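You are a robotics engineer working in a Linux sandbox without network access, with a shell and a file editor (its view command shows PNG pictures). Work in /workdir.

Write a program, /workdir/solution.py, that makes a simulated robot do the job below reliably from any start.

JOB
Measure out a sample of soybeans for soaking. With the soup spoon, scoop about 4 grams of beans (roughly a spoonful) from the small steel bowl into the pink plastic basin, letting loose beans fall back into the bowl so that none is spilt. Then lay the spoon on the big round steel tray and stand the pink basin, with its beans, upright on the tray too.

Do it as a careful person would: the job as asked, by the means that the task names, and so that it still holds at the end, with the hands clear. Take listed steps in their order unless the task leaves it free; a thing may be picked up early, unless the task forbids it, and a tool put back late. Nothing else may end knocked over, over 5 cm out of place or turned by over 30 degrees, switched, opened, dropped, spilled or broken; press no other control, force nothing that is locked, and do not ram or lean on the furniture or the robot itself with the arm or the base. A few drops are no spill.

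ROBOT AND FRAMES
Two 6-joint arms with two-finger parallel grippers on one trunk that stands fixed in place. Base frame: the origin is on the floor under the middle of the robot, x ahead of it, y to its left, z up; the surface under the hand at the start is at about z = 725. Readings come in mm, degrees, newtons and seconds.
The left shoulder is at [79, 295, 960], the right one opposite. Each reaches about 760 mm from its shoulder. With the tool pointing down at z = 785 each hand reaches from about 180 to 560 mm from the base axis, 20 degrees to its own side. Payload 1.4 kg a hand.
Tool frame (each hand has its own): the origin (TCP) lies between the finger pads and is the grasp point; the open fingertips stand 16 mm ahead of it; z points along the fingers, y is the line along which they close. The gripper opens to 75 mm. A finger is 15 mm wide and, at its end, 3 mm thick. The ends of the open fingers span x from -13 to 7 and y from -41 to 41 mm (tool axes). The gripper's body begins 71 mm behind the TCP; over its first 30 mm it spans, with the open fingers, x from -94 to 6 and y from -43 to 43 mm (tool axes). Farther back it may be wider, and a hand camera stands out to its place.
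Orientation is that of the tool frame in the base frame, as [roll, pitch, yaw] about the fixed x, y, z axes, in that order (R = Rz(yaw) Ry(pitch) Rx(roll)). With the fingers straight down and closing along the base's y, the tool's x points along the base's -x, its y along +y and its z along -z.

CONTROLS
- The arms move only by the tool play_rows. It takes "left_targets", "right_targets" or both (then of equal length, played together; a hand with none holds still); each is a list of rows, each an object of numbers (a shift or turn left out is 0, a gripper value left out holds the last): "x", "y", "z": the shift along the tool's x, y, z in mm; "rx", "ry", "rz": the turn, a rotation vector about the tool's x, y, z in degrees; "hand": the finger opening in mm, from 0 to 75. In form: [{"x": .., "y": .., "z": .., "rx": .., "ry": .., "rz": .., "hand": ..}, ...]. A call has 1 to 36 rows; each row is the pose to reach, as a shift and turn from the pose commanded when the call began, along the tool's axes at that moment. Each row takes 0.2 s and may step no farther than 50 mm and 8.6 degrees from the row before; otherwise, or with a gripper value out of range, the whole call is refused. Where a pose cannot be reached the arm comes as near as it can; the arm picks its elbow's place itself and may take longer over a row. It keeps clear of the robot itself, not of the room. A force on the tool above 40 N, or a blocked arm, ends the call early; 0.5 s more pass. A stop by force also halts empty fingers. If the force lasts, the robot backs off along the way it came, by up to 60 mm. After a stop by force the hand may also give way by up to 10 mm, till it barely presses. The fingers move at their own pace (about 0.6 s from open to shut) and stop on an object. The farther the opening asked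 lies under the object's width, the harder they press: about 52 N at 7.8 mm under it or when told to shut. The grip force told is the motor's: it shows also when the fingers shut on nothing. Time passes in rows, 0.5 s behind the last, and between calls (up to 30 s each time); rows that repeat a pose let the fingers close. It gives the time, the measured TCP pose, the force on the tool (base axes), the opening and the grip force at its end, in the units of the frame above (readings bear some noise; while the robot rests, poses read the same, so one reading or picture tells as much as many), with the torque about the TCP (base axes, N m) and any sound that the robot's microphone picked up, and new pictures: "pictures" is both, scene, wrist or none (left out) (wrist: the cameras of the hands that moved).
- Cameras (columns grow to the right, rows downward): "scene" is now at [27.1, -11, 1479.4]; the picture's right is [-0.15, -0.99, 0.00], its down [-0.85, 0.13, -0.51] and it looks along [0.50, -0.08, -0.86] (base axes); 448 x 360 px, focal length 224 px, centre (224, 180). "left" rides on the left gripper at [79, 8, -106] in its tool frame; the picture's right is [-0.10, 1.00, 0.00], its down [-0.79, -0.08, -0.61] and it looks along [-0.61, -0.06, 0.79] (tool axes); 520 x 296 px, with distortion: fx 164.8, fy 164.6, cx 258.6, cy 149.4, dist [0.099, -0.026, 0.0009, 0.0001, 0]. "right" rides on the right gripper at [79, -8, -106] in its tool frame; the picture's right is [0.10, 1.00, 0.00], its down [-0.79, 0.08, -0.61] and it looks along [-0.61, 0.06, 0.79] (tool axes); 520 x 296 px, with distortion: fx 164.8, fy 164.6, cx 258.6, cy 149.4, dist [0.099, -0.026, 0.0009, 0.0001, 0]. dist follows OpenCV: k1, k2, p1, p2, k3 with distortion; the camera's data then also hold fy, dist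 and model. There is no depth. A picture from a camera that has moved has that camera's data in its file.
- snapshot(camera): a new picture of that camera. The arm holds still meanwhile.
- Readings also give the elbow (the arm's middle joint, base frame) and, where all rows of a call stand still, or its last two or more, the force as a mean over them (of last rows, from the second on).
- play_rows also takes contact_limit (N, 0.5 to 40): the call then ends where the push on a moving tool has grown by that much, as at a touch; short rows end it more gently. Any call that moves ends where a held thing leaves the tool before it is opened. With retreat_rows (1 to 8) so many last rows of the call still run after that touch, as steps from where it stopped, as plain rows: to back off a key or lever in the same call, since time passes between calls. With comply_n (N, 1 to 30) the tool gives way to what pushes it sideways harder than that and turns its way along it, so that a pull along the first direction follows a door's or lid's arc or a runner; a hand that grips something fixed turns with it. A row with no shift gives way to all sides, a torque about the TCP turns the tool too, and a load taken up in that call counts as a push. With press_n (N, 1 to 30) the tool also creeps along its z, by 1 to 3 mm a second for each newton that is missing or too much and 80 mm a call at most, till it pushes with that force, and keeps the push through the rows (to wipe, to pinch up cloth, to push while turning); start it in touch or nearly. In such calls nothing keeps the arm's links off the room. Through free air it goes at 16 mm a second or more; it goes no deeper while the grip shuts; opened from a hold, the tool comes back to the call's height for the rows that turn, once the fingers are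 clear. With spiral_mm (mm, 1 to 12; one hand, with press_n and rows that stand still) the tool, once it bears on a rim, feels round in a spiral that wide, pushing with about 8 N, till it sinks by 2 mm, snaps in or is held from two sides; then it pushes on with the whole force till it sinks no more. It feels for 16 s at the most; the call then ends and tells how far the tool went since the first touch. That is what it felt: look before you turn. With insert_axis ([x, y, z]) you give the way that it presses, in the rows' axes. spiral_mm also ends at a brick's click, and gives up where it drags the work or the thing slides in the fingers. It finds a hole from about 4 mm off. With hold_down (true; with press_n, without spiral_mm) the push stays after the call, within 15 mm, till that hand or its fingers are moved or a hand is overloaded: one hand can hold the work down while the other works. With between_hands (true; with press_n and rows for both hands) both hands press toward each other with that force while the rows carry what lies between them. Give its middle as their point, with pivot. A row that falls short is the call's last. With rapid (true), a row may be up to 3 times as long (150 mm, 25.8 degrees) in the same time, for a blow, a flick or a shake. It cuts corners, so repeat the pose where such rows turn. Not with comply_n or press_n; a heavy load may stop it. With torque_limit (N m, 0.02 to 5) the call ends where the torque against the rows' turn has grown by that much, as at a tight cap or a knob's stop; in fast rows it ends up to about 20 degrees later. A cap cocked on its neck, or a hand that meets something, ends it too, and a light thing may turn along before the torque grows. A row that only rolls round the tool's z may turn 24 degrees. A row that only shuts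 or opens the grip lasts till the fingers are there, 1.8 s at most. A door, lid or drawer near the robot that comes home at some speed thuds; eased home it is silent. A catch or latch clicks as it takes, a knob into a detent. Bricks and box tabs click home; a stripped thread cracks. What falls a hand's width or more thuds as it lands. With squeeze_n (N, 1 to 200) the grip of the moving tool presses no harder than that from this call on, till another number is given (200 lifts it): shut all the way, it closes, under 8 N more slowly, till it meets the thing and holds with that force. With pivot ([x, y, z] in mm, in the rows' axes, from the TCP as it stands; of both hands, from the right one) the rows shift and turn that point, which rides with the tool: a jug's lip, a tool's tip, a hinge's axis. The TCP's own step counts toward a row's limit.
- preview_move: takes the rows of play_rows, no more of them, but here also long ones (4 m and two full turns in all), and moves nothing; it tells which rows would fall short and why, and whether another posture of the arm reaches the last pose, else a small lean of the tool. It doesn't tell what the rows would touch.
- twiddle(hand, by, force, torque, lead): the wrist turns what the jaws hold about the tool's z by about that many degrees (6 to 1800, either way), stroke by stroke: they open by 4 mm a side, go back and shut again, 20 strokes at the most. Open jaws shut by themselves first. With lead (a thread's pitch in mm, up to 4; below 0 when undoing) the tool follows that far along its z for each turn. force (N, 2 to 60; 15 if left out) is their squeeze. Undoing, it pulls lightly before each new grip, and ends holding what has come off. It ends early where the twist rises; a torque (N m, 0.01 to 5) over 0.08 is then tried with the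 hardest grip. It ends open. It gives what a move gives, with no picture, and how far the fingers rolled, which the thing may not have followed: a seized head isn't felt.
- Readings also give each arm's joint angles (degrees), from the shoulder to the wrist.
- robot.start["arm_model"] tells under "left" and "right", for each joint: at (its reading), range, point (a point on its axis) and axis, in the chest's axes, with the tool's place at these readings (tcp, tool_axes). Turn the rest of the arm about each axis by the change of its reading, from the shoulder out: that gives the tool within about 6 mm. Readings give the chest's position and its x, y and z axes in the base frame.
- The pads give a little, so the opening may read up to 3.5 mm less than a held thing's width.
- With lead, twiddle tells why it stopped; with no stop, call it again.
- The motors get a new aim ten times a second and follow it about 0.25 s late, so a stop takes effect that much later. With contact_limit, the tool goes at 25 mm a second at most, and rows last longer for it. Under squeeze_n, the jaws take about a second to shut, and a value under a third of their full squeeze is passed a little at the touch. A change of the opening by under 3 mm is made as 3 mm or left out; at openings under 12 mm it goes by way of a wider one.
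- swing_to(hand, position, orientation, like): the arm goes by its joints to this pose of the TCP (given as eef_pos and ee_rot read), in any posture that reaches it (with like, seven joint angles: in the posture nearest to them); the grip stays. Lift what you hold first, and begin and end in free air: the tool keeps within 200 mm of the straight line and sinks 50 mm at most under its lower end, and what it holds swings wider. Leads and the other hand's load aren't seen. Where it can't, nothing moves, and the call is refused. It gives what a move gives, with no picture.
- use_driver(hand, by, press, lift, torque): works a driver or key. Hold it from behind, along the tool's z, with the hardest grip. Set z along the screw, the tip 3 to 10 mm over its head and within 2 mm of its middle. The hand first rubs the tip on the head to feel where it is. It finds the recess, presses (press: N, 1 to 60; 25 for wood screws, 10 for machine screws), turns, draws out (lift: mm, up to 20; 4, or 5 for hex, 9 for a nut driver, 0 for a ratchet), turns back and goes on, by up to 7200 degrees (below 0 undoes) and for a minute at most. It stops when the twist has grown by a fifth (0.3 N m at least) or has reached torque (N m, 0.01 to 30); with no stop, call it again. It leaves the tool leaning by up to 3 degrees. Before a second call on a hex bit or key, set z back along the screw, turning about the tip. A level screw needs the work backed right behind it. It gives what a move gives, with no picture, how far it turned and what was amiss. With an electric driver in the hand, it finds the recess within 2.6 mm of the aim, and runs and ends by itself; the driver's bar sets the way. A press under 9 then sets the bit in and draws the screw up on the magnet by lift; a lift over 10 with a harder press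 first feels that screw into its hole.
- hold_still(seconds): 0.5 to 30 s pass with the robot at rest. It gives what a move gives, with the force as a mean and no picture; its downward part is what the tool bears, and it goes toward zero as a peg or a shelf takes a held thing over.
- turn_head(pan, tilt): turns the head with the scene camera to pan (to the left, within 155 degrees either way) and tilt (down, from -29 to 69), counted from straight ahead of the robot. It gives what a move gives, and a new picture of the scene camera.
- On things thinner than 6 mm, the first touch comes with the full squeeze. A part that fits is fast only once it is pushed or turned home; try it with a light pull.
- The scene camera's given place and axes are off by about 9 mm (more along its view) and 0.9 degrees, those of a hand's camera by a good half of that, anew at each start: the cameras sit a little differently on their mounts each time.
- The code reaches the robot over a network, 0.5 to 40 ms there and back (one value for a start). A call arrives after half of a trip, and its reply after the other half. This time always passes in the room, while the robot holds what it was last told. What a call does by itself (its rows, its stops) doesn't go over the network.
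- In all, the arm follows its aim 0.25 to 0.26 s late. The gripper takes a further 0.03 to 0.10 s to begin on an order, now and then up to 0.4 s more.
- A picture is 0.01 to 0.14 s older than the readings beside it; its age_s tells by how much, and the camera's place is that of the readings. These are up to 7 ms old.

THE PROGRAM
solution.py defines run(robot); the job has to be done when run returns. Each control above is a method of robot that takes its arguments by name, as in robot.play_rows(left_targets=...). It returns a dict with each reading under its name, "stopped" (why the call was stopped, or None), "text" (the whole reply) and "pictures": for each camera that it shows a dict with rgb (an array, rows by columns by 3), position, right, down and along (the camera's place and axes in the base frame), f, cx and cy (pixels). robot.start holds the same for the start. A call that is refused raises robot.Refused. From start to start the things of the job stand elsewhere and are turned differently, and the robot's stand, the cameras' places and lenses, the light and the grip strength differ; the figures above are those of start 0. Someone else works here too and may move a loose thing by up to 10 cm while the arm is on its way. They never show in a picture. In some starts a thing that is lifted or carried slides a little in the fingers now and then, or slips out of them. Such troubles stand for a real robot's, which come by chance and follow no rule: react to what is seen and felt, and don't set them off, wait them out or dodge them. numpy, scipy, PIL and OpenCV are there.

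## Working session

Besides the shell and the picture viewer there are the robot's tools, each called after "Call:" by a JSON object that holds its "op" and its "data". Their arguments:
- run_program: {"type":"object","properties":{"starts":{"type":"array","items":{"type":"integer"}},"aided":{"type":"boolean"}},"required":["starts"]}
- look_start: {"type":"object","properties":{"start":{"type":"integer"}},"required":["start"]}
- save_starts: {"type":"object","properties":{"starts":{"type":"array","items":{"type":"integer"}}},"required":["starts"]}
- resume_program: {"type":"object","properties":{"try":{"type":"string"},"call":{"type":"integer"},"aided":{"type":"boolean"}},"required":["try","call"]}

Start 0 reads:
time_s: 0.0
left_eef_pos: [362.4, 208.8, 960.9]
left_ee_rot: [-179.6, 0.1, 180.0]
left_wrist_force: [0.6, 0.6, -0.6]
left_moment: [-0.01, -0.01, -0.03]
left_grip_width: 75.0
left_gripper_force: 0.1
left_joint angles: [14.6, 18.9, 0.0, 86.8, 74.2, 89.6, 14.6]
left_elbow: [162.0, 273.0, 1210.0]
right_eef_pos: [317.4, -98.9, 961.8]
right_ee_rot: [179.6, 0.0, -179.8]
right_wrist_force: [-0.7, 0.0, 0.4]
right_moment: [0.02, -0.02, -0.01]
right_grip_width: 75.0
right_gripper_force: 0.1
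right_joint angles: [33.6, 19.8, 0.0, 85.3, 74.7, 89.7, 33.4]
right_elbow: [150.9, -239.0, 1208.1]
chest position: [0.1, -0.0, 960.0]
chest axes: [[1.0, 0.0, 0.0], [0.0, 1.0, 0.0], [0.0, 0.0, 1.0]]
head pan, tilt: [-8.5, 59.3]
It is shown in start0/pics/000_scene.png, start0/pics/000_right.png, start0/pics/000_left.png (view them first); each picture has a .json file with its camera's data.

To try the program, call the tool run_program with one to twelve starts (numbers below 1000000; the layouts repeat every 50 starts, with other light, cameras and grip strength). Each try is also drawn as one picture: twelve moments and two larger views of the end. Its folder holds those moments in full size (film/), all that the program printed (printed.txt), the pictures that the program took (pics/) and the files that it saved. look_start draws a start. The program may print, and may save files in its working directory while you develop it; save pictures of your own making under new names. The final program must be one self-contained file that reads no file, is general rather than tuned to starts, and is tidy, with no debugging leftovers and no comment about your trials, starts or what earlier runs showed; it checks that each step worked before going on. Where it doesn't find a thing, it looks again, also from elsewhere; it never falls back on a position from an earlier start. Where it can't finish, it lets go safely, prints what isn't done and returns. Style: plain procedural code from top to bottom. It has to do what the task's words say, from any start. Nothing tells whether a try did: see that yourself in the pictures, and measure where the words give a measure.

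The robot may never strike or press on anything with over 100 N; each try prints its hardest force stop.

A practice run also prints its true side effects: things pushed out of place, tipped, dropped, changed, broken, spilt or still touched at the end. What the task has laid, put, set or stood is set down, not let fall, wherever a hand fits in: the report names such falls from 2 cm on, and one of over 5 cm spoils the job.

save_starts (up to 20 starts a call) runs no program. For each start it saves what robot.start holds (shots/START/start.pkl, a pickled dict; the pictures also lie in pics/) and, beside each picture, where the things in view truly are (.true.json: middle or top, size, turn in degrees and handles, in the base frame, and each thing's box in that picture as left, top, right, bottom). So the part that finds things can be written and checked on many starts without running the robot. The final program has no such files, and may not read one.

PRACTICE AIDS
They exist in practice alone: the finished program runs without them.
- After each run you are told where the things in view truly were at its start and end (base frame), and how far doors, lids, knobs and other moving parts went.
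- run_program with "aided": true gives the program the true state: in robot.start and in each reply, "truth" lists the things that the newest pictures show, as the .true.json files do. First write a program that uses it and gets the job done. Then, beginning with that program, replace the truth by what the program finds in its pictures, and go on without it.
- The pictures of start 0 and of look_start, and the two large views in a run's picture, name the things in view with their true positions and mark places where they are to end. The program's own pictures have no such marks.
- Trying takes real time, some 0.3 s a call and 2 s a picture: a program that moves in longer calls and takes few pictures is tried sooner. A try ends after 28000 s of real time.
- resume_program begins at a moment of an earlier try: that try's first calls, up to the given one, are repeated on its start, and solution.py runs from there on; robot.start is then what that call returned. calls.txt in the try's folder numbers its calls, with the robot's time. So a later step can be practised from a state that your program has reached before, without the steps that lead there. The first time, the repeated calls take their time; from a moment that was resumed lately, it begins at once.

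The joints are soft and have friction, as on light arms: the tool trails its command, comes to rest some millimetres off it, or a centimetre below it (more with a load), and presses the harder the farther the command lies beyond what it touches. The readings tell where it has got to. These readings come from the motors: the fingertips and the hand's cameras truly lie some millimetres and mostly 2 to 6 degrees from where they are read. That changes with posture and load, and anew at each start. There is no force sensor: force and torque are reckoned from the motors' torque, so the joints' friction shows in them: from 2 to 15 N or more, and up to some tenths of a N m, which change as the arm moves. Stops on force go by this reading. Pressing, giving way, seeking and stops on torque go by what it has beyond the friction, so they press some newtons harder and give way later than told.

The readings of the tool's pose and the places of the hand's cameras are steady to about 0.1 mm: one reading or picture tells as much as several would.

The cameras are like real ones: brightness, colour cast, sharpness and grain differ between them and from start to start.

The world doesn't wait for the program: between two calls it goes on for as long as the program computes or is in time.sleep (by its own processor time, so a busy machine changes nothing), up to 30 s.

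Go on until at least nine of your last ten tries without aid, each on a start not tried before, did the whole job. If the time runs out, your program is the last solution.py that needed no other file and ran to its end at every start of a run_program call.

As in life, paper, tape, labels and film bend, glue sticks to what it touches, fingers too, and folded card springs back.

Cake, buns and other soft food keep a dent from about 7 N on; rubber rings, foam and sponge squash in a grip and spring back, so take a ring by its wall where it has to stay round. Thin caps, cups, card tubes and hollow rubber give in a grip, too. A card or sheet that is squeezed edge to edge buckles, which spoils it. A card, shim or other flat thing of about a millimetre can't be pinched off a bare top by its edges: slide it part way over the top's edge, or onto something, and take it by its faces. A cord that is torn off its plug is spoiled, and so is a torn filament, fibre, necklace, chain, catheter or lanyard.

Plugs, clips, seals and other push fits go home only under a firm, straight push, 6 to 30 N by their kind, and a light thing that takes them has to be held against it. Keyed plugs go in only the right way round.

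```bash
cd /workdir; ls -laR . | head -50; cat start0/pics/*.json; nproc; free -g; python3 -V
```

```text
.:
total 16
drwxr-xr-x  4 agent agent 4096 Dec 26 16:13 .
drwxr-xr-x 22 root  root  4096 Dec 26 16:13 ..
drwxr-xr-x  2 agent agent 4096 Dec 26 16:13 pics
drwxr-xr-x  3 agent agent 4096 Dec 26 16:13 start0

./pics:
total 8
drwxr-xr-x 2 agent agent 4096 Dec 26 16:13 .
drwxr-xr-x 4 agent agent 4096 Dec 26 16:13 ..

./start0:
total 12
drwxr-xr-x 3 agent agent 4096 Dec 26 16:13 .
drwxr-xr-x 4 agent agent 4096 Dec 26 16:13 ..
drwxr-xr-x 2 agent agent 4096 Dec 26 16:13 pics

./start0/pics:
total 704
drwxr-xr-x 2 agent agent   4096 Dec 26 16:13 .
drwxr-xr-x 3 agent agent   4096 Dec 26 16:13 ..
-rw-r--r-- 1 agent agent    274 Jan  1  1970 000_left.json
-rw-r--r-- 1 agent agent 215610 Jan  1  1970 000_left.png
-rw-r--r-- 1 agent agent    273 Jan  1  1970 000_right.json
-rw-r--r-- 1 agent agent 220574 Jan  1  1970 000_right.png
-rw-r--r-- 1 agent agent    195 Jan  1  1970 000_scene.json
-rw-r--r-- 1 agent agent 262023 Jan  1  1970 000_scene.png
{"position": [283.5, 216.9, 1066.7], "right": [0.0969, 0.9953, -0.0095], "down": [0.7876, -0.0709, 0.6122], "along": [0.6086, -0.0668, -0.7906], "f": 164.8, "cx": 258.6, "cy": 149.4, "fy": 164.6, "dist": [0.099, -0.026, 0.0009, 0.0001, 0], "model": "radial", "age_s": 0.048}{"position": [238.1, -108.9, 1068.0], "right": [-0.1002, 0.9949, 0.0045], "down": [0.7882, 0.0766, 0.6106], "along": [0.6072, 0.0647, -0.7919], "f": 164.8, "cx": 258.6, "cy": 149.4, "fy": 164.6, "dist": [0.099, -0.026, 0.0009, 0.0001, 0], "model": "radial", "age_s": 0.044}{"position": [27.1, -11.0, 1479.4], "right": [-0.1481, -0.989, 0.0], "down": [-0.8508, 0.1274, -0.5099], "along": [0.5043, -0.0755, -0.8602], "f": 224.5, "cx": 224.0, "cy": 180.0, "age_s": 0.037}2
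               total        used        free      shared  buff/cache   available
Mem:               3           0           3           0           0           3
Swap:              0           0           0
Python 3.13.15
```

View /workdir/start0/pics/000_scene.png

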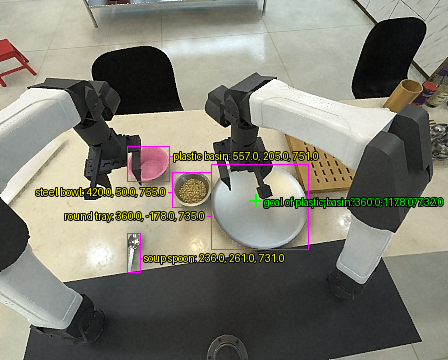

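View /workdir/start0/pics/000_right.png

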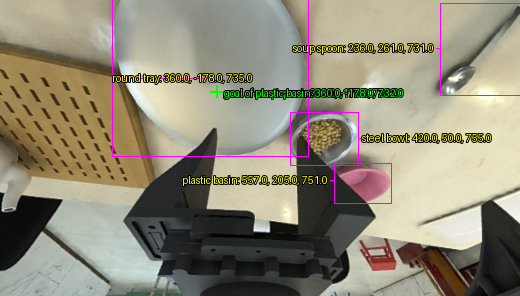

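View /workdir/start0/pics/000_left.png

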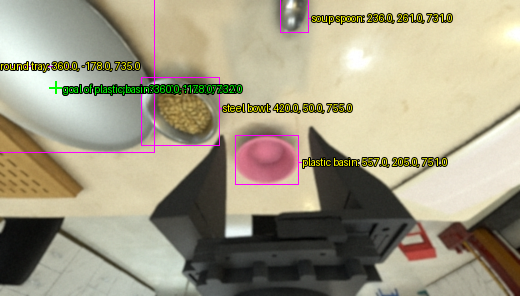

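Call:
{"op": "save_starts", "data": {"starts": [0,1,2,3,4,5,6,7,8,9,10,11,12,13,14,15,16,17,18,19]}}

```text
shots/0: start.pkl, pics/000_scene.true.json, pics/000_right.true.json, pics/000_left.true.json
shots/1: start.pkl, pics/000_scene.true.json, pics/000_right.true.json, pics/000_left.true.json
shots/2: start.pkl, pics/000_scene.true.json, pics/000_right.true.json, pics/000_left.true.json
shots/3: start.pkl, pics/000_scene.true.json, pics/000_right.true.json, pics/000_left.true.json
shots/4: start.pkl, pics/000_scene.true.json, pics/000_right.true.json, pics/000_left.true.json
shots/5: start.pkl, pics/000_scene.true.json, pics/000_right.true.json, pics/000_left.true.json
shots/6: start.pkl, pics/000_scene.true.json, pics/000_right.true.json, pics/000_left.true.json
shots/7: start.pkl, pics/000_scene.true.json, pics/000_right.true.json, pics/000_left.true.json
shots/8: start.pkl, pics/000_scene.true.json, pics/000_right.true.json, pics/000_left.true.json
shots/9: start.pkl, pics/000_scene.true.json, pics/000_right.true.json, pics/000_left.true.json
shots/10: start.pkl, pics/000_scene.true.json, pics/000_right.true.json, pics/000_left.true.json
shots/11: start.pkl, pics/000_scene.true.json, pics/000_right.true.json, pics/000_left.true.json
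shots/12: start.pkl, pics/000_scene.true.json, pics/000_right.true.json, pics/000_left.true.json
shots/13: start.pkl, pics/000_scene.true.json, pics/000_right.true.json, pics/000_left.true.json
shots/14: start.pkl, pics/000_scene.true.json, pics/000_right.true.json, pics/000_left.true.json
shots/15: start.pkl, pics/000_scene.true.json, pics/000_right.true.json, pics/000_left.true.json
shots/16: start.pkl, pics/000_scene.true.json, pics/000_right.true.json, pics/000_left.true.json
shots/17: start.pkl, pics/000_scene.true.json, pics/000_right.true.json, pics/000_left.true.json
shots/18: start.pkl, pics/000_scene.true.json, pics/000_right.true.json, pics/000_left.true.json
shots/19: start.pkl, pics/000_scene.true.json, pics/000_right.true.json, pics/000_left.true.json
```

Call:
{"op": "look_start", "data": {"start": 1}}

```text
time_s: 0.0
left_eef_pos: [309.2, 245.0, 1012.2]
left_ee_rot: [179.9, -0.2, -180.0]
left_wrist_force: [0.1, -0.3, -0.9]
left_moment: [-0.02, 0.01, 0.0]
left_grip_width: 75.2
left_gripper_force: 0.0
left_joint angles: [10.7, 6.2, 0.0, 90.8, 83.2, 90.1, 10.7]
left_elbow: [107.9, 291.1, 1222.0]
right_eef_pos: [325.5, -78.0, 933.6]
right_ee_rot: [180.0, 0.5, -179.9]
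right_wrist_force: [-0.3, 0.4, -0.3]
right_moment: [-0.02, -0.01, 0.0]
right_grip_width: 75.2
right_gripper_force: 0.1
right_joint angles: [35.8, 24.2, 0.0, 85.6, 69.8, 90.3, 35.7]
right_elbow: [164.0, -225.0, 1200.9]
chest position: [-0.1, -0.0, 960.1]
chest axes: [[1.0, 0.0, 0.0], [0.0, 1.0, 0.0], [0.0, 0.0, 1.0]]
head pan, tilt: [0.1, 64.5]
pictures: runs/002_start1/pics/000_scene.png, runs/002_start1/pics/000_right.png, runs/002_start1/pics/000_left.png
```

Call:
{"op": "save_starts", "data": {"starts": [20,21,22,23,24,25,26,27,28,29,30,31,32,33,34,35,36,37,38,39]}}

```text
shots/20: start.pkl, pics/000_scene.true.json, pics/000_right.true.json, pics/000_left.true.json
shots/21: start.pkl, pics/000_scene.true.json, pics/000_right.true.json, pics/000_left.true.json
shots/22: start.pkl, pics/000_scene.true.json, pics/000_right.true.json, pics/000_left.true.json
shots/23: start.pkl, pics/000_scene.true.json, pics/000_right.true.json, pics/000_left.true.json
shots/24: start.pkl, pics/000_scene.true.json, pics/000_right.true.json, pics/000_left.true.json
shots/25: start.pkl, pics/000_scene.true.json, pics/000_right.true.json, pics/000_left.true.json
shots/26: start.pkl, pics/000_scene.true.json, pics/000_right.true.json, pics/000_left.true.json
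shots/27: start.pkl, pics/000_scene.true.json, pics/000_right.true.json, pics/000_left.true.json
shots/28: start.pkl, pics/000_scene.true.json, pics/000_right.true.json, pics/000_left.true.json
shots/29: start.pkl, pics/000_scene.true.json, pics/000_right.true.json, pics/000_left.true.json
shots/30: start.pkl, pics/000_scene.true.json, pics/000_right.true.json, pics/000_left.true.json
shots/31: start.pkl, pics/000_scene.true.json, pics/000_right.true.json, pics/000_left.true.json
shots/32: start.pkl, pics/000_scene.true.json, pics/000_right.true.json, pics/000_left.true.json
shots/33: start.pkl, pics/000_scene.true.json, pics/000_right.true.json, pics/000_left.true.json
shots/34: start.pkl, pics/000_scene.true.json, pics/000_right.true.json, pics/000_left.true.json
shots/35: start.pkl, pics/000_scene.true.json, pics/000_right.true.json, pics/000_left.true.json
shots/36: start.pkl, pics/000_scene.true.json, pics/000_right.true.json, pics/000_left.true.json
shots/37: start.pkl, pics/000_scene.true.json, pics/000_right.true.json, pics/000_left.true.json
shots/38: start.pkl, pics/000_scene.true.json, pics/000_right.true.json, pics/000_left.true.json
shots/39: start.pkl, pics/000_scene.true.json, pics/000_right.true.json, pics/000_left.true.json
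```

```bash
cd /workdir; cat shots/0/pics/*.true.json; echo; python3 -c "
import pickle
d=pickle.load(open('shots/0/start.pkl','rb'))
for k,v in d.items():
    if k=='pictures':
        for c,p in v.items(): print(c,{a:(b if a!='rgb' else b.shape) for a,b in p.items()})
    else: print(k,':',v)
"; pip list 2>/dev/null
```

```text
{"time_s": 0.0, "things": [{"name": "soup spoon", "centre": [236.0, 261.0, 731.0], "size": [40.0, 135.0, 13.0], "yaw": 82.0, "tilt": 0, "foot_top_z": [725.0, 738.0], "box": [280, -1, 308, 32]}, {"name": "steel bowl", "centre": [420.0, 50.0, 755.0], "size": [120.0, 120.0, 61.0], "yaw": 90.0, "tilt": 0, "foot_top_z": [725.0, 786.0], "box": [141, 77, 219, 145]}, {"name": "plastic basin", "centre": [557.0, 205.0, 751.0], "size": [140.0, 140.0, 51.0], "yaw": 6.0, "tilt": 0, "foot_top_z": [725.0, 776.0], "box": [235, 135, 298, 184]}, {"name": "round tray", "centre": [360.0, -178.0, 735.0], "size": [340.0, 340.0, 20.0], "yaw": 90.0, "tilt": 0, "foot_top_z": [725.0, 745.0], "box": [-14, -3, 154, 152]}]}{"time_s": 0.0, "things": [{"name": "soup spoon", "centre": [236.0, 261.0, 731.0], "size": [40.0, 135.0, 13.0], "yaw": 82.0, "tilt": 0, "foot_top_z": [725.0, 738.0], "box": [440, 3, 528, 95]}, {"name": "steel bowl", "centre": [420.0, 50.0, 755.0], "size": [120.0, 120.0, 61.0], "yaw": 90.0, "tilt": 0, "foot_top_z": [725.0, 786.0], "box": [290, 112, 358, 165]}, {"name": "plastic basin", "centre": [557.0, 205.0, 751.0], "size": [140.0, 140.0, 51.0], "yaw": 6.0, "tilt": 0, "foot_top_z": [725.0, 776.0], "box": [334, 163, 391, 203]}, {"name": "round tray", "centre": [360.0, -178.0, 735.0], "size": [340.0, 340.0, 20.0], "yaw": 90.0, "tilt": 0, "foot_top_z": [725.0, 745.0], "box": [112, -5, 308, 156]}]}{"time_s": 0.0, "things": [{"name": "soup spoon", "centre":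 [236.0, 261.0, 731.0], "size": [40.0, 135.0, 13.0], "yaw": 82.0, "tilt": 0, "foot_top_z": [725.0, 738.0], "box": [127, 233, 140, 272]}, {"name": "steel bowl", "centre": [420.0, 50.0, 755.0], "size": [120.0, 120.0, 61.0], "yaw": 90.0, "tilt": 0, "foot_top_z": [725.0, 786.0], "box": [172, 172, 211, 207]}, {"name": "plastic basin", "centre": [557.0, 205.0, 751.0], "size": [140.0, 140.0, 51.0], "yaw": 6.0, "tilt": 0, "foot_top_z": [725.0, 776.0], "box": [127, 146, 169, 181]}, {"name": "round tray", "centre": [360.0, -178.0, 735.0], "size": [340.0, 340.0, 20.0], "yaw": 90.0, "tilt": 0, "foot_top_z": [725.0, 745.0], "box": [211, 164, 308, 249]}]}
stopped : None
text : time_s: 0.0
left_eef_pos: [362.4, 208.8, 960.9]
left_ee_rot: [-179.6, 0.1, 180.0]
left_wrist_force: [0.6, 0.6, -0.6]
left_moment: [-0.01, -0.01, -0.03]
left_grip_width: 75.0
left_gripper_force: 0.1
left_joint angles: [14.6, 18.9, 0.0, 86.8, 74.2, 89.6, 14.6]
left_elbow: [162.0, 273.0, 1210.0]
right_eef_pos: [317.4, -98.9, 961.8]
right_ee_rot: [179.6, 0.0, -179.8]
right_wrist_force: [-0.7, 0.0, 0.4]
right_moment: [0.02, -0.02, -0.01]
right_grip_width: 75.0
right_gripper_force: 0.1
right_joint angles: [33.6, 19.8, 0.0, 85.3, 74.7, 89.7, 33.4]
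right_elbow: [150.9, -239.0, 1208.1]
chest position: [0.1, -0.0, 960.0]
chest axes: [[1.0, 0.0, 0.0], [0.0, 1.0, 0.0], [0.0, 0.0, 1.0]]
head pan, tilt: [-8.5, 59.3]
time_s : 0.0
left_eef_pos : [362.4, 208.8, 960.9]
left_ee_rot : [-179.6, 0.1, 180.0]
left_wrist_force : [0.6, 0.6, -0.6]
left_moment : [-0.01, -0.01, -0.03]
left_grip_width : 75.0
left_gripper_force : 0.1
left_joint angles : [14.6, 18.9, 0.0, 86.8, 74.2, 89.6, 14.6]
left_elbow : [162.0, 273.0, 1210.0]
right_eef_pos : [317.4, -98.9, 961.8]
right_ee_rot : [179.6, 0.0, -179.8]
right_wrist_force : [-0.7, 0.0, 0.4]
right_moment : [0.02, -0.02, -0.01]
right_grip_width : 75.0
right_gripper_force : 0.1
right_joint angles : [33.6, 19.8, 0.0, 85.3, 74.7, 89.7, 33.4]
right_elbow : [150.9, -239.0, 1208.1]
chest position : [0.1, -0.0, 960.0]
chest axes : [[1.0, 0.0, 0.0], [0.0, 1.0, 0.0], [0.0, 0.0, 1.0]]
head pan, tilt : [-8.5, 59.3]
scene {'position': array([  27.1,  -11. , 1479.4]), 'right': array([-0.1481, -0.989 ,  0.    ]), 'down': array([-0.8508,  0.1274, -0.5099]), 'along': array([ 0.5043, -0.0755, -0.8602]), 'f': 224.5, 'cx': 224.0, 'cy': 180.0, 'age_s': 0.037, 'rgb': (360, 448, 3)}
right {'position': array([ 238.1, -108.9, 1068. ]), 'right': array([-0.1002,  0.9949,  0.0045]), 'down': array([0.7882, 0.0766, 0.6106]), 'along': array([ 0.6072,  0.0647, -0.7919]), 'f': 164.8, 'cx': 258.6, 'cy': 149.4, 'fy': 164.6, 'dist': array([ 0.099 , -0.026 ,  0.0009,  0.0001,  0.    ]), 'model': 'radial', 'age_s': 0.044, 'rgb': (296, 520, 3)}
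left {'position': array([ 283.5,  216.9, 1066.7]), 'right': array([ 0.0969,  0.9953, -0.0095]), 'down': array([ 0.7876, -0.0709,  0.6122]), 'along': array([ 0.6086, -0.0668, -0.7906]), 'f': 164.8, 'cx': 258.6, 'cy': 149.4, 'fy': 164.6, 'dist': array([ 0.099 , -0.026 ,  0.0009,  0.0001,  0.    ]), 'model': 'radial', 'age_s': 0.048, 'rgb': (296, 520, 3)}
arm_model : {'left': {'at': [14.58, 18.89, 0.0, 86.79, 74.16, 89.6, 14.62], 'range': [[-148.0, 173.0], [-88.0, 118.0], [0.0, 0.0], [2.0, 175.0], [-88.0, 88.0], [2.0, 178.0], [-118.0, 118.0]], 'point': [[60.0, 300.0, -40.9], [79.3, 294.9, 0.0], [79.3, 294.9, 0.0], [162.1, 273.4, 249.8], [406.0, 210.0, 241.4], [444.5, 200.0, 167.5], [406.3, 209.7, 132.1]], 'axis': [[0.0, 0.0, -1.0], [0.2517, 0.9678, 0.0], [0.0, 0.0, 0.0], [0.2517, 0.9678, 0.0], [0.2517, 0.9678, 0.0], [0.9678, -0.2517, 0.0028], [-0.001, 0.0074, 1.0]], 'slides': [False, False, False, False, False, False, False], 'tcp': [362.4, 208.7, 1.0], 'tool_axes': [[-1.0, -0.0007, -0.001], [-0.0007, 1.0, -0.0074], [0.001, -0.0074, -1.0]]}, 'right': {'at': [33.58, 19.84, 0.0, 85.32, 74.65, 89.67, 33.41], 'range': [[-148.0, 173.0], [-88.0, 118.0], [0.0, 0.0], [2.0, 175.0], [-88.0, 88.0], [2.0, 178.0], [-118.0, 118.0]], 'point': [[60.0, -300.0, -40.9], [76.6, -288.9, 0.0], [76.6, -288.9, 0.0], [151.3, -239.4, 248.3], [361.4, -99.9, 242.2], [394.5, -77.9, 168.3], [361.6, -99.5, 132.9]], 'axis': [[0.0, 0.0, 1.0], [-0.5531, 0.8331, 0.0], [0.0, 0.0, 0.0], [-0.5531, 0.8331, 0.0], [-0.5531, 0.8331, 0.0], [-0.8331, -0.5531, -0.0033], [-0.0005, 0.0066, -1.0]], 'slides': [False, False, False, False, False, False, False], 'tcp': [317.5, -98.8, 1.9], 'tool_axes': [[-1.0, -0.003, 0.0005], [-0.003, 1.0, 0.0066], [-0.0005, 0.0066, -1.0]]}}
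```

Call:
{"op": "save_starts", "data": {"starts": [40,41,42,43,44,45,46,47,48,49]}}

```text
shots/40: start.pkl, pics/000_scene.true.json, pics/000_right.true.json, pics/000_left.true.json
shots/41: start.pkl, pics/000_scene.true.json, pics/000_right.true.json, pics/000_left.true.json
shots/42: start.pkl, pics/000_scene.true.json, pics/000_right.true.json, pics/000_left.true.json
shots/43: start.pkl, pics/000_scene.true.json, pics/000_right.true.json, pics/000_left.true.json
shots/44: start.pkl, pics/000_scene.true.json, pics/000_right.true.json, pics/000_left.true.json
shots/45: start.pkl, pics/000_scene.true.json, pics/000_right.true.json, pics/000_left.true.json
shots/46: start.pkl, pics/000_scene.true.json, pics/000_right.true.json, pics/000_left.true.json
shots/47: start.pkl, pics/000_scene.true.json, pics/000_right.true.json, pics/000_left.true.json
shots/48: start.pkl, pics/000_scene.true.json, pics/000_right.true.json, pics/000_left.true.json
shots/49: start.pkl, pics/000_scene.true.json, pics/000_right.true.json, pics/000_left.true.json
```

```bash
cd /workdir; mkdir -p dev; cat > dev/tab.py <<'E'
import json,pickle,numpy as np,glob
from PIL import Image
ims=[]
for s in range(50):
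    try: d=pickle.load(open(f'shots/{s}/start.pkl','rb'))
    except: continue
    T={}
    for c in ('scene','left','right'):
        for t in json.load(open(f'shots/{s}/pics/000_{c}.true.json'))['things']: T[t['name']]=t
    print(s,' | '.join(f"{n[:5]} {[int(x) for x in t['centre']]} {[int(x) for x in t['size']]} {int(t['yaw'])}" for n,t in sorted(T.items())), d['head pan, tilt'])
    ims.append(d['pictures']['scene']['rgb'])
for k in range(0,len(ims),12):
    b=ims[k:k+12]
    while len(b)<12: b.append(b[0]*0)
    Image.fromarray(np.vstack([np.hstack(b[i*4:i*4+4]) for i in range(3)])).save(f'dev/m{k//12}.png')
E
python3 dev/tab.py; python3 -c "import cv2,scipy;print(cv2.__version__,scipy.__version__)"; python3 -c "import matplotlib"; python3 -c "import mujoco"
```

```text
0 plast [557, 205, 751] [140, 140, 51] 6 | round [360, -178, 735] [340, 340, 20] 90 | soup  [236, 261, 731] [40, 135, 13] 82 | steel [420, 50, 755] [120, 120, 61] 90 [-8.5, 59.3]
1 plast [481, 276, 751] [140, 140, 51] -53 | round [360, -178, 735] [340, 340, 20] 90 | soup  [280, 233, 731] [40, 135, 13] 42 | steel [465, 87, 755] [120, 120, 61] -178 [0.1, 64.5]
2 plast [443, 355, 751] [140, 140, 51] 41 | round [410, -128, 735] [340, 340, 20] 90 | soup  [325, 180, 731] [40, 135, 13] 107 | steel [470, 100, 755] [120, 120, 61] 90 [2.6, 68.8]
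3 plast [578, 238, 751] [140, 140, 51] 6 | round [410, -228, 735] [340, 340, 20] 90 | soup  [304, 124, 731] [40, 135, 13] -172 | steel [500, 57, 755] [120, 120, 61] -179 [0.7, 67.7]
4 plast [529, 253, 751] [140, 140, 51] -99 | round [360, -128, 735] [340, 340, 20] 90 | soup  [352, 330, 731] [40, 135, 13] -117 | steel [420, 100, 755] [120, 120, 61] 90 [5.6, 64.8]
5 plast [485, 246, 751] [140, 140, 51] -91 | round [360, -128, 735] [340, 340, 20] 90 | soup  [239, 140, 731] [40, 135, 13] 37 | steel [420, 100, 755] [120, 120, 61] 90 [11.4, 55.3]
6 plast [557, 275, 751] [140, 140, 51] 164 | round [460, -228, 735] [340, 340, 20] 90 | soup  [392, 126, 731] [40, 135, 13] -85 | steel [520, 0, 755] [120, 120, 61] 90 [-8.1, 60.1]
7 plast [669, 233, 751] [140, 140, 51] 4 | round [460, -128, 735] [340, 340, 20] 90 | soup  [357, 237, 731] [40, 135, 13] -142 | steel [520, 100, 755] [120, 120, 61] 90 [6.6, 57.6]
8 plast [562, 275, 751] [140, 140, 51] 27 | round [360, -178, 735] [340, 340, 20] 90 | soup  [234, 197, 731] [40, 135, 13] 7 | steel [508, 70, 755] [120, 120, 61] -82 [-14.8, 63.4]
9 plast [674, 188, 751] [140, 140, 51] 156 | round [460, -228, 735] [340, 340, 20] 90 | soup  [339, 129, 731] [40, 135, 13] -10 | steel [494, 45, 755] [120, 120, 61] -18 [-20.5, 65.7]
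10 plast [629, 197, 751] [140, 140, 51] -137 | round [460, -228, 735] [340, 340, 20] 90 | soup  [448, 219, 731] [40, 135, 13] 55 | steel [520, 0, 755] [120, 120, 61] 90 [-11.5, 68.8]
11 plast [604, 297, 751] [140, 140, 51] 12 | round [460, -178, 735] [340, 340, 20] 90 | soup  [364, 95, 731] [40, 135, 13] -65 | steel [520, 79, 755] [120, 120, 61] -85 [4.7, 63.0]
12 plast [504, 378, 751] [140, 140, 51] 64 | round [410, -128, 735] [340, 340, 20] 90 | soup  [255, 290, 731] [40, 135, 13] 118 | steel [470, 100, 755] [120, 120, 61] 90 [2.2, 65.5]
13 plast [554, 230, 751] [140, 140, 51] 57 | round [410, -178, 735] [340, 340, 20] 90 | soup  [256, 231, 731] [40, 135, 13] 105 | steel [470, 50, 755] [120, 120, 61] 90 [-3.2, 67.7]
14 plast [515, 163, 751] [140, 140, 51] 167 | round [360, -228, 735] [340, 340, 20] 90 | soup  [340, 294, 731] [40, 135, 13] -21 | steel [420, 0, 755] [120, 120, 61] 90 [-8.9, 68.8]
15 plast [693, 205, 751] [140, 140, 51] 59 | round [460, -178, 735] [340, 340, 20] 90 | soup  [350, 280, 731] [40, 135, 13] 125 | steel [520, 50, 755] [120, 120, 61] 90 [-8.7, 62.8]
16 plast [579, 267, 751] [140, 140, 51] 177 | round [460, -178, 735] [340, 340, 20] 90 | soup  [363, 106, 731] [40, 135, 13] 17 | steel [570, 91, 755] [120, 120, 61] 6 [-0.6, 60.1]
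17 plast [554, 290, 751] [140, 140, 51] 30 | round [410, -178, 735] [340, 340, 20] 90 | soup  [331, 104, 731] [40, 135, 13] -32 | steel [470, 50, 755] [120, 120, 61] 90 [4.6, 53.5]
18 plast [612, 327, 751] [140, 140, 51] 174 | round [460, -128, 735] [340, 340, 20] 90 | soup  [432, 305, 731] [40, 135, 13] -5 | steel [520, 100, 755] [120, 120, 61] 90 [9.8, 55.2]
19 plast [618, 283, 751] [140, 140, 51] 125 | round [460, -178, 735] [340, 340, 20] 90 | soup  [390, 191, 731] [40, 135, 13] 151 | steel [569, 84, 755] [120, 120, 61] -108 [0.6, 57.3]
20 plast [492, 300, 751] [140, 140, 51] -10 | round [360, -178, 735] [340, 340, 20] 90 | soup  [247, 290, 731] [40, 135, 13] 63 | steel [420, 50, 755] [120, 120, 61] 90 [-1.0, 61.2]
21 plast [526, 356, 751] [140, 140, 51] -105 | round [410, -128, 735] [340, 340, 20] 90 | soup  [266, 260, 731] [40, 135, 13] 30 | steel [470, 100, 755] [120, 120, 61] 90 [10.5, 54.4]
22 plast [684, 234, 751] [140, 140, 51] 171 | round [460, -178, 735] [340, 340, 20] 90 | soup  [332, 349, 731] [40, 135, 13] 32 | steel [480, 156, 755] [120, 120, 61] 104 [2.1, 62.0]
23 plast [511, 294, 751] [140, 140, 51] 161 | round [360, -128, 735] [340, 340, 20] 90 | soup  [272, 337, 731] [40, 135, 13] -131 | steel [420, 100, 755] [120, 120, 61] 90 [18.5, 68.8]
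24 plast [637, 231, 751] [140, 140, 51] 124 | round [460, -178, 735] [340, 340, 20] 90 | soup  [438, 263, 731] [40, 135, 13] 35 | steel [520, 50, 755] [120, 120, 61] 90 [0.1, 66.2]
25 plast [410, 239, 751] [140, 140, 51] 158 | round [360, -178, 735] [340, 340, 20] 90 | soup  [243, 232, 731] [40, 135, 13] 160 | steel [420, 50, 755] [120, 120, 61] 90 [8.2, 62.6]
26 plast [583, 210, 751] [140, 140, 51] -1 | round [460, -178, 735] [340, 340, 20] 90 | soup  [362, 348, 731] [40, 135, 13] -39 | steel [408, 130, 755] [120, 120, 61] -17 [-2.6, 59.0]
27 plast [548, 281, 751] [140, 140, 51] 25 | round [360, -128, 735] [340, 340, 20] 90 | soup  [296, 353, 731] [40, 135, 13] -153 | steel [420, 100, 755] [120, 120, 61] 90 [6.5, 64.1]
28 plast [462, 183, 751] [140, 140, 51] 171 | round [410, -228, 735] [340, 340, 20] 90 | soup  [259, 240, 731] [40, 135, 13] 50 | steel [495, 21, 755] [120, 120, 61] 177 [-13.1, 63.3]
29 plast [672, 177, 751] [140, 140, 51] -100 | round [460, -228, 735] [340, 340, 20] 90 | soup  [315, 158, 731] [40, 135, 13] 72 | steel [520, 0, 755] [120, 120, 61] 90 [-2.2, 59.9]
30 plast [649, 216, 751] [140, 140, 51] 4 | round [460, -228, 735] [340, 340, 20] 90 | soup  [386, 129, 731] [40, 135, 13] 92 | steel [614, 53, 755] [120, 120, 61] -174 [-11.4, 63.0]
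31 plast [592, 250, 751] [140, 140, 51] -163 | round [410, -178, 735] [340, 340, 20] 90 | soup  [269, 145, 731] [40, 135, 13] 98 | steel [470, 50, 755] [120, 120, 61] 90 [0.5, 57.0]
32 plast [620, 230, 751] [140, 140, 51] -111 | round [460, -178, 735] [340, 340, 20] 90 | soup  [402, 116, 731] [40, 135, 13] -173 | steel [520, 50, 755] [120, 120, 61] 90 [1.3, 63.8]
33 plast [529, 337, 751] [140, 140, 51] 160 | round [460, -178, 735] [340, 340, 20] 90 | soup  [371, 143, 731] [40, 135, 13] 47 | steel [583, 70, 755] [120, 120, 61] -175 [-4.9, 52.5]
34 plast [484, 262, 751] [140, 140, 51] -3 | round [360, -128, 735] [340, 340, 20] 90 | soup  [272, 165, 731] [40, 135, 13] -175 | steel [420, 100, 755] [120, 120, 61] 90 [9.4, 56.9]
35 plast [662, 280, 751] [140, 140, 51] 130 | round [460, -178, 735] [340, 340, 20] 90 | soup  [360, 135, 731] [40, 135, 13] 69 | steel [520, 50, 755] [120, 120, 61] 90 [-10.1, 58.1]
36 plast [573, 187, 751] [140, 140, 51] 88 | round [332, -142, 735] [340, 340, 20] -179 | soup  [292, 347, 731] [40, 135, 13] -5 | steel [342, 140, 755] [120, 120, 61] 168 [10.8, 67.7]
37 plast [627, 242, 751] [140, 140, 51] 165 | round [410, -178, 735] [340, 340, 20] 90 | soup  [369, 290, 731] [40, 135, 13] 132 | steel [470, 50, 755] [120, 120, 61] 90 [-3.0, 55.8]
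38 plast [525, 280, 751] [140, 140, 51] 78 | round [410, -128, 735] [340, 340, 20] 90 | soup  [324, 277, 731] [40, 135, 13] 62 | steel [470, 100, 755] [120, 120, 61] 90 [14.4, 65.0]
39 plast [461, 315, 751] [140, 140, 51] -83 | round [360, -178, 735] [340, 340, 20] 90 | soup  [226, 93, 731] [40, 135, 13] 37 | steel [504, 99, 755] [120, 120, 61] -113 [-6.0, 68.8]
40 plast [582, 271, 751] [140, 140, 51] -38 | round [410, -128, 735] [340, 340, 20] 90 | soup  [313, 213, 731] [40, 135, 13] -39 | steel [470, 100, 755] [120, 120, 61] 90 [-4.4, 55.6]
41 plast [529, 267, 751] [140, 140, 51] 10 | round [360, -178, 735] [340, 340, 20] 90 | soup  [267, 366, 731] [40, 135, 13] 44 | steel [420, 50, 755] [120, 120, 61] 90 [11.4, 59.9]
42 plast [624, 184, 751] [140, 140, 51] 178 | round [410, -178, 735] [340, 340, 20] 90 | soup  [316, 173, 731] [40, 135, 13] -86 | steel [470, 50, 755] [120, 120, 61] 90 [-18.5, 65.8]
43 plast [592, 303, 751] [140, 140, 51] -91 | round [410, -128, 735] [340, 340, 20] 90 | soup  [282, 217, 731] [40, 135, 13] 59 | steel [470, 100, 755] [120, 120, 61] 90 [-4.3, 68.5]
44 plast [538, 168, 751] [140, 140, 51] -77 | round [410, -228, 735] [340, 340, 20] 90 | soup  [376, 235, 731] [40, 135, 13] -25 | steel [363, 29, 755] [120, 120, 61] 91 [-13.3, 68.8]
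45 plast [561, 248, 751] [140, 140, 51] 50 | round [360, -178, 735] [340, 340, 20] 90 | soup  [308, 322, 731] [40, 135, 13] 80 | steel [420, 50, 755] [120, 120, 61] 90 [13.6, 61.5]
46 plast [673, 155, 751] [140, 140, 51] -97 | round [460, -228, 735] [340, 340, 20] 90 | soup  [347, 213, 731] [40, 135, 13] 101 | steel [428, 36, 755] [120, 120, 61] 170 [-3.9, 67.0]
47 plast [572, 259, 751] [140, 140, 51] 106 | round [410, -228, 735] [340, 340, 20] 90 | soup  [383, 181, 731] [40, 135, 13] -68 | steel [574, 29, 755] [120, 120, 61] -165 [-9.3, 60.0]
48 plast [501, 226, 751] [140, 140, 51] 24 | round [410, -228, 735] [340, 340, 20] 90 | soup  [299, 202, 731] [40, 135, 13] -91 | steel [470, 0, 755] [120, 120, 61] 90 [-10.2, 60.8]
49 plast [549, 225, 751] [140, 140, 51] 79 | round [410, -178, 735] [340, 340, 20] 90 | soup  [347, 214, 731] [40, 135, 13] -68 | steel [470, 50, 755] [120, 120, 61] 90 [-8.5, 55.7]
4.12.0 1.16.1Traceback (most recent call last):
  File "<string>", line 1, in <module>
    import matplotlib
ModuleNotFoundError: No module named 'matplotlib'
```

View /workdir/dev/m0.png

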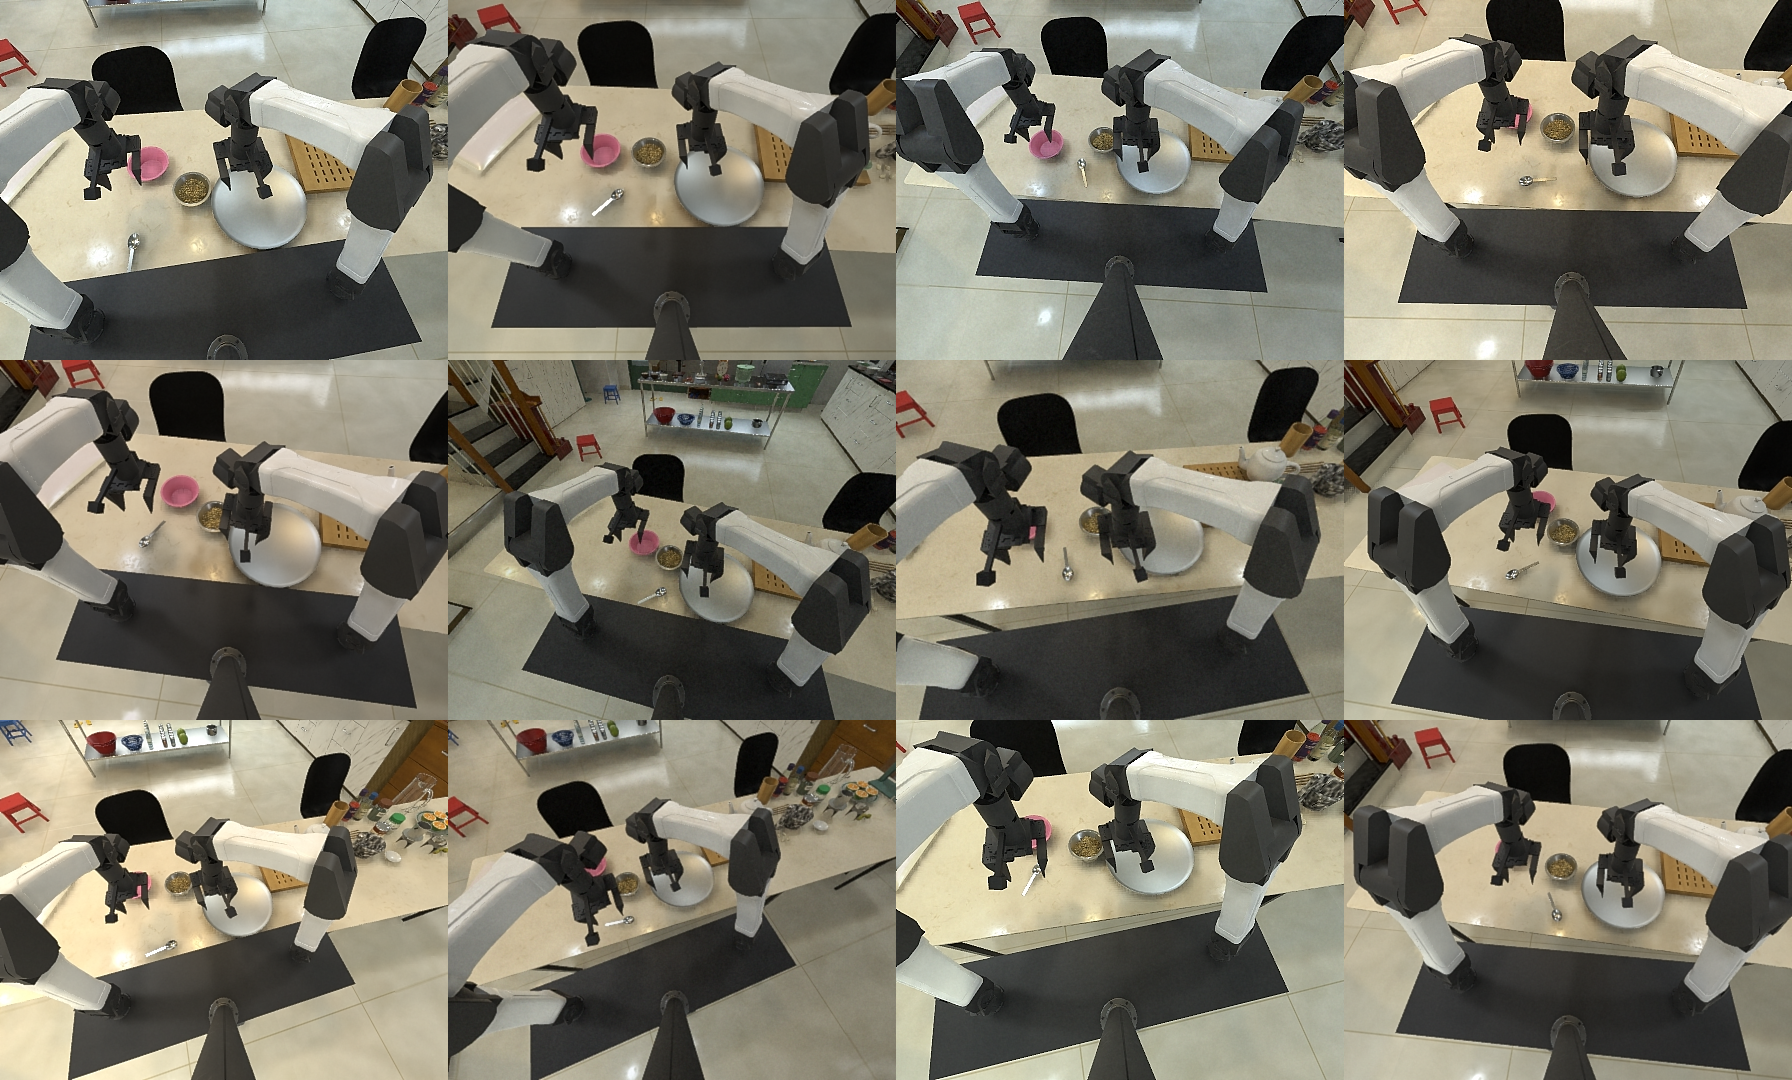

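```bash
cd /workdir; python3 -c "import mujoco; print(mujoco.__version__)"; python3 - <<'E'
import importlib.metadata as m
print(sorted(d.metadata['Name']+'=='+d.version for d in m.distributions()))
E
which gcc g++ cc
```

```text
3.10.0
['PyOpenGL==3.1.10', 'absl-py==2.2.2', 'etils==1.12.0', 'fsspec==2024.12.0', 'glfw==2.10.0', 'importlib_resources==6.4.4', 'mujoco==3.10.0', 'numpy==2.3.5', 'opencv-python-headless==4.12.0.88', 'pillow==12.3.0', 'scipy==1.16.1', 'typing_extensions==4.15.0', 'zipp==3.21.0']which: no gcc in (/usr/local/sbin:/usr/local/bin:/usr/sbin:/usr/bin:/sbin:/bin)
which: no g++ in (/usr/local/sbin:/usr/local/bin:/usr/sbin:/usr/bin:/sbin:/bin)
which: no cc in (/usr/local/sbin:/usr/local/bin:/usr/sbin:/usr/bin:/sbin:/bin)
```

```bash
cd /workdir; cat > dev/base.py <<'E'
import numpy as np, pickle
from scipy.spatial.transform import Rotation as Rot
np.set_printoptions(precision=1, suppress=True, linewidth=160)

def pose_of(r, side='left'):
    T=np.eye(4); T[:3,:3]=Rot.from_euler('xyz', r[side+'_ee_rot'], degrees=True).as_matrix(); T[:3,3]=r[side+'_eef_pos']; return T
def mk(p, R):
    T=np.eye(4); T[:3,:3]=R; T[:3,3]=p; return T
def rz(a): return Rot.from_euler('z',a,degrees=True).as_matrix()
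def ry(a): return Rot.from_euler('y',a,degrees=True).as_matrix()
def rx(a): return Rot.from_euler('x',a,degrees=True).as_matrix()
DOWN=np.diag([-1.,1,-1])
def tool_R(yaw, tilt=0):
    # tilt>0: fingers point forward (toward yaw heading)
    return rz(yaw)@ry(-tilt)@DOWN
LOG=[]
class S: pass
def init(robot):
    S.robot=robot; S.r=robot.start; S.cmd={s:pose_of(robot.start,s) for s in ('left','right')}; LOG.append(('start',None,robot.start))
def path(A,B,step=30,ang=6):
    rv=Rot.from_matrix(A[:3,:3].T@B[:3,:3]).as_rotvec()
    n=int(max(1,np.ceil(np.linalg.norm(B[:3,3]-A[:3,3])/step),np.ceil(np.degrees(np.linalg.norm(rv))/ang)))
    return [mk(A[:3,3]+(B[:3,3]-A[:3,3])*k/n, A[:3,:3]@Rot.from_rotvec(rv*k/n).as_matrix()) for k in range(1,n+1)]
def play(poses, side='left', hand=None, pictures=None, tag='', **kw):
    while poses:
        ch,poses=poses[:36],poses[36:]
        rows=[]
        for P in ch:
            D=np.linalg.inv(S.cmd[side])@P; v=Rot.from_matrix(D[:3,:3]).as_rotvec(degrees=True)
            row=dict(x=D[0,3],y=D[1,3],z=D[2,3],rx=v[0],ry=v[1],rz=v[2])
            if hand is not None: row['hand']=hand
            rows.append({k:float(x) for k,x in row.items()})
        a=dict(kw); a[side+'_targets']=rows
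        if pictures and not poses: a['pictures']=pictures
        r=S.robot.play_rows(**a); S.r=r; S.cmd[side]=ch[-1]
        LOG.append((tag,ch[-1].copy(),r))
        M=pose_of(r,side)
        print(f"[{len(LOG)-1}] {tag} t={r['time_s']} cmd={ch[-1][:3,3]} err={M[:3,3]-ch[-1][:3,3]} rot={Rot.from_matrix(M[:3,:3]@ch[-1][:3,:3].T).as_rotvec(degrees=True)} F={r[side+'_wrist_force']} w={r[side+'_grip_width']} stop={r['stopped']}")
        if r['stopped']: print(r['text']); S.cmd[side]=M; break
    return r
def go(T, side='left', step=30, ang=6, **kw): return play(path(S.cmd[side],T,step,ang), side, **kw)
def truth(r): return {t['name']:t for t in r.get('truth',[])}
def save(): pickle.dump(LOG,open('log.pkl','wb'))
E
cat > dev/t1.py <<'E'
def run(robot):
    init(robot)
    print(robot.start.keys()); print(robot.start['truth'])
    T=truth(robot.start)
    b=np.array(T['steel bowl']['centre']); s=np.array(T['soup spoon']['centre']); p=np.array(T['plastic basin']['centre'])
    r=go(mk([b[0]-10,b[1],880],tool_R(-30,0)),pictures='both',tag='bowl')
    print(r['text']); print(r['truth'])
    r=go(mk([b[0]+10,b[1]-5,815],tool_R(-30,-10)),pictures='wrist',tag='bowl')
    r=go(mk([b[0]-10,b[1],880],tool_R(-30,0)),tag='bowl')
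    r=go(mk([p[0]-30,p[1],830],tool_R(-10,10)),pictures='wrist',tag='basin')
    r=go(mk([s[0]+20,s[1],830],tool_R(0,0)),pictures='wrist',tag='spoon')
    r=go(mk([s[0],s[1],770],tool_R(0,0)),pictures='wrist',tag='spoon')
    r=go(mk([s[0],s[1],770],tool_R(80,0)),pictures='both',tag='spoon')
    r=go(mk([s[0],s[1]+20,765],tool_R(-90,30)),pictures='both',tag='spoon')
    r=go(S.cmd['left'],hand=0,pictures='wrist',tag='shut')
    print(r['text'])
    save()
E
cat dev/base.py dev/t1.py > solution.py
```

```text
(no output)
```

Call:
{"op": "run_program", "data": {"starts": [0], "aided": true}}

```text
start 0: the program ran to its end; ended at 17 s after 9 calls; force stops 0; side effects: none; picture: runs/005_start0/film.png
truly, at the start (base frame, mm): soup spoon middle [236.0, 261.0, 731.0], turned 82.0 degrees; steel bowl middle [420.0, 50.0, 755.0], turned 90.0 degrees; plastic basin middle [557.0, 205.0, 751.0], turned 6.0 degrees; round tray middle [360.0, -178.0, 735.0], turned 90.0 degrees
truly, at the end (base frame, mm): soup spoon middle [236.0, 261.0, 731.0], turned 82.0 degrees; steel bowl middle [420.0, 50.0, 755.0], turned 90.0 degrees; plastic basin middle [557.0, 205.0, 751.0], turned 6.0 degrees; round tray middle [360.0, -178.0, 735.0], turned 90.0 degrees
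ol's z of: [0.0, -110.0]
chest position: [0.1, -0.0, 960.0]
chest axes: [[1.0, 0.0, 0.0], [0.0, 1.0, 0.0], [0.0, 0.0, 1.0]]
head pan, tilt: [-8.5, 59.3]
[{'name': 'soup spoon', 'centre': [236.0, 261.0, 731.0], 'size': [40.0, 135.0, 13.0], 'yaw': 82.0, 'tilt': 0, 'foot_top_z': [725.0, 738.0]}, {'name': 'steel bowl', 'centre': [420.0, 50.0, 755.0], 'size': [120.0, 120.0, 61.0], 'yaw': 90.0, 'tilt': 0, 'foot_top_z': [725.0, 786.0]}, {'name': 'plastic basin', 'centre': [557.0, 205.0, 751.0], 'size': [140.0, 140.0, 51.0], 'yaw': 6.0, 'tilt': 0, 'foot_top_z': [725.0, 776.0]}, {'name': 'round tray', 'centre': [360.0, -178.0, 735.0], 'size': [340.0, 340.0, 20.0], 'yaw': 90.0, 'tilt': 0, 'foot_top_z': [725.0, 745.0]}]
[2] bowl t=3.1 cmd=[430.  45. 815.] err=[-5.9 -1.9 13.8] rot=[-0.9 -1.9 -0. ] F=[-6.6, 3.4, 0.5] w=75.0 stop=None
[3] bowl t=4.2 cmd=[410.  50. 880.] err=[-6.1  2.4  3.7] rot=[-0.8 -0.8  0.1] F=[9.2, -5.5, 0.5] w=75.0 stop=None
[4] basin t=6.2 cmd=[527. 205. 830.] err=[-7.2  3.8 13.8] rot=[-0.5 -1.2  0.2] F=[-8.3, 1.1, 0.6] w=75.0 stop=None
[5] spoon t=8.7 cmd=[256. 261. 830.] err=[-1.7  3.2  2.3] rot=[-0.5 -1.2 -0.2] F=[4.7, -1.7, -1.3] w=75.0 stop=None
[6] spoon t=9.8 cmd=[236. 261. 770.] err=[0.2 2.  2.8] rot=[-0.6 -2.   0.1] F=[-0.6, 1.8, 2.9] w=75.0 stop=None
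[7] spoon t=13.2 cmd=[236. 261. 770.] err=[-4.2  0.8  0.7] rot=[-0.7 -1.1 -0.3] F=[2.3, -0.1, -1.4] w=75.0 stop=None
[8] spoon t=15.5 cmd=[236. 281. 765.] err=[ -4.9 -13.    4.6] rot=[  1.3  31.4 116.4] F=[1.4, -0.1, -0.6] w=75.0 stop=None
[9] shut t=16.6 cmd=[236. 281. 765.] err=[ -5.1 -13.    4.5] rot=[  1.5  31.2 116.2] F=[1.3, -0.6, -1.4] w=0.0 stop=None
time_s: 16.6
left_eef_pos: [230.9, 268.0, 769.5]
left_ee_rot: [-168.0, 6.5, -147.6]
left_wrist_force: [1.3, -0.6, -1.4]
left_mean force: [1.2, -0.45, -1.23]
left_moment: [-0.01, -0.03, -0.03]
left_grip_width: 0.0
left_gripper_force: 37.1
left_joint angles: [-3.6, 1.8, 0.0, 160.6, 6.2, 82.6, 28.9]
left_elbow: [88.0, 302.1, 1223.9]
right_eef_pos: [317.4, -98.8, 961.8]
right_ee_rot: [179.6, 0.0, -179.8]
right_wrist_force: [-0.2, -0.5, 0.3]
right_mean force: [-0.12, -0.04, 0.14]
right_moment: [0.0, -0.02, 0.01]
right_grip_width: 75.0
right_gripper_force: 0.0
right_joint angles: [33.6, 19.8, 0.0, 85.3, 74.7, 89.7, 33.4]
right_elbow: [150.9, -239.0, 1208.1]
left joints allow a turn about the tool's z of: [0.0, -70.0]
chest position: [0.1, -0.0, 960.0]
chest axes: [[1.0, 0.0, 0.0], [0.0, 1.0, 0.0], [0.0, 0.0, 1.0]]
head pan, tilt: [-8.5, 59.3]
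```

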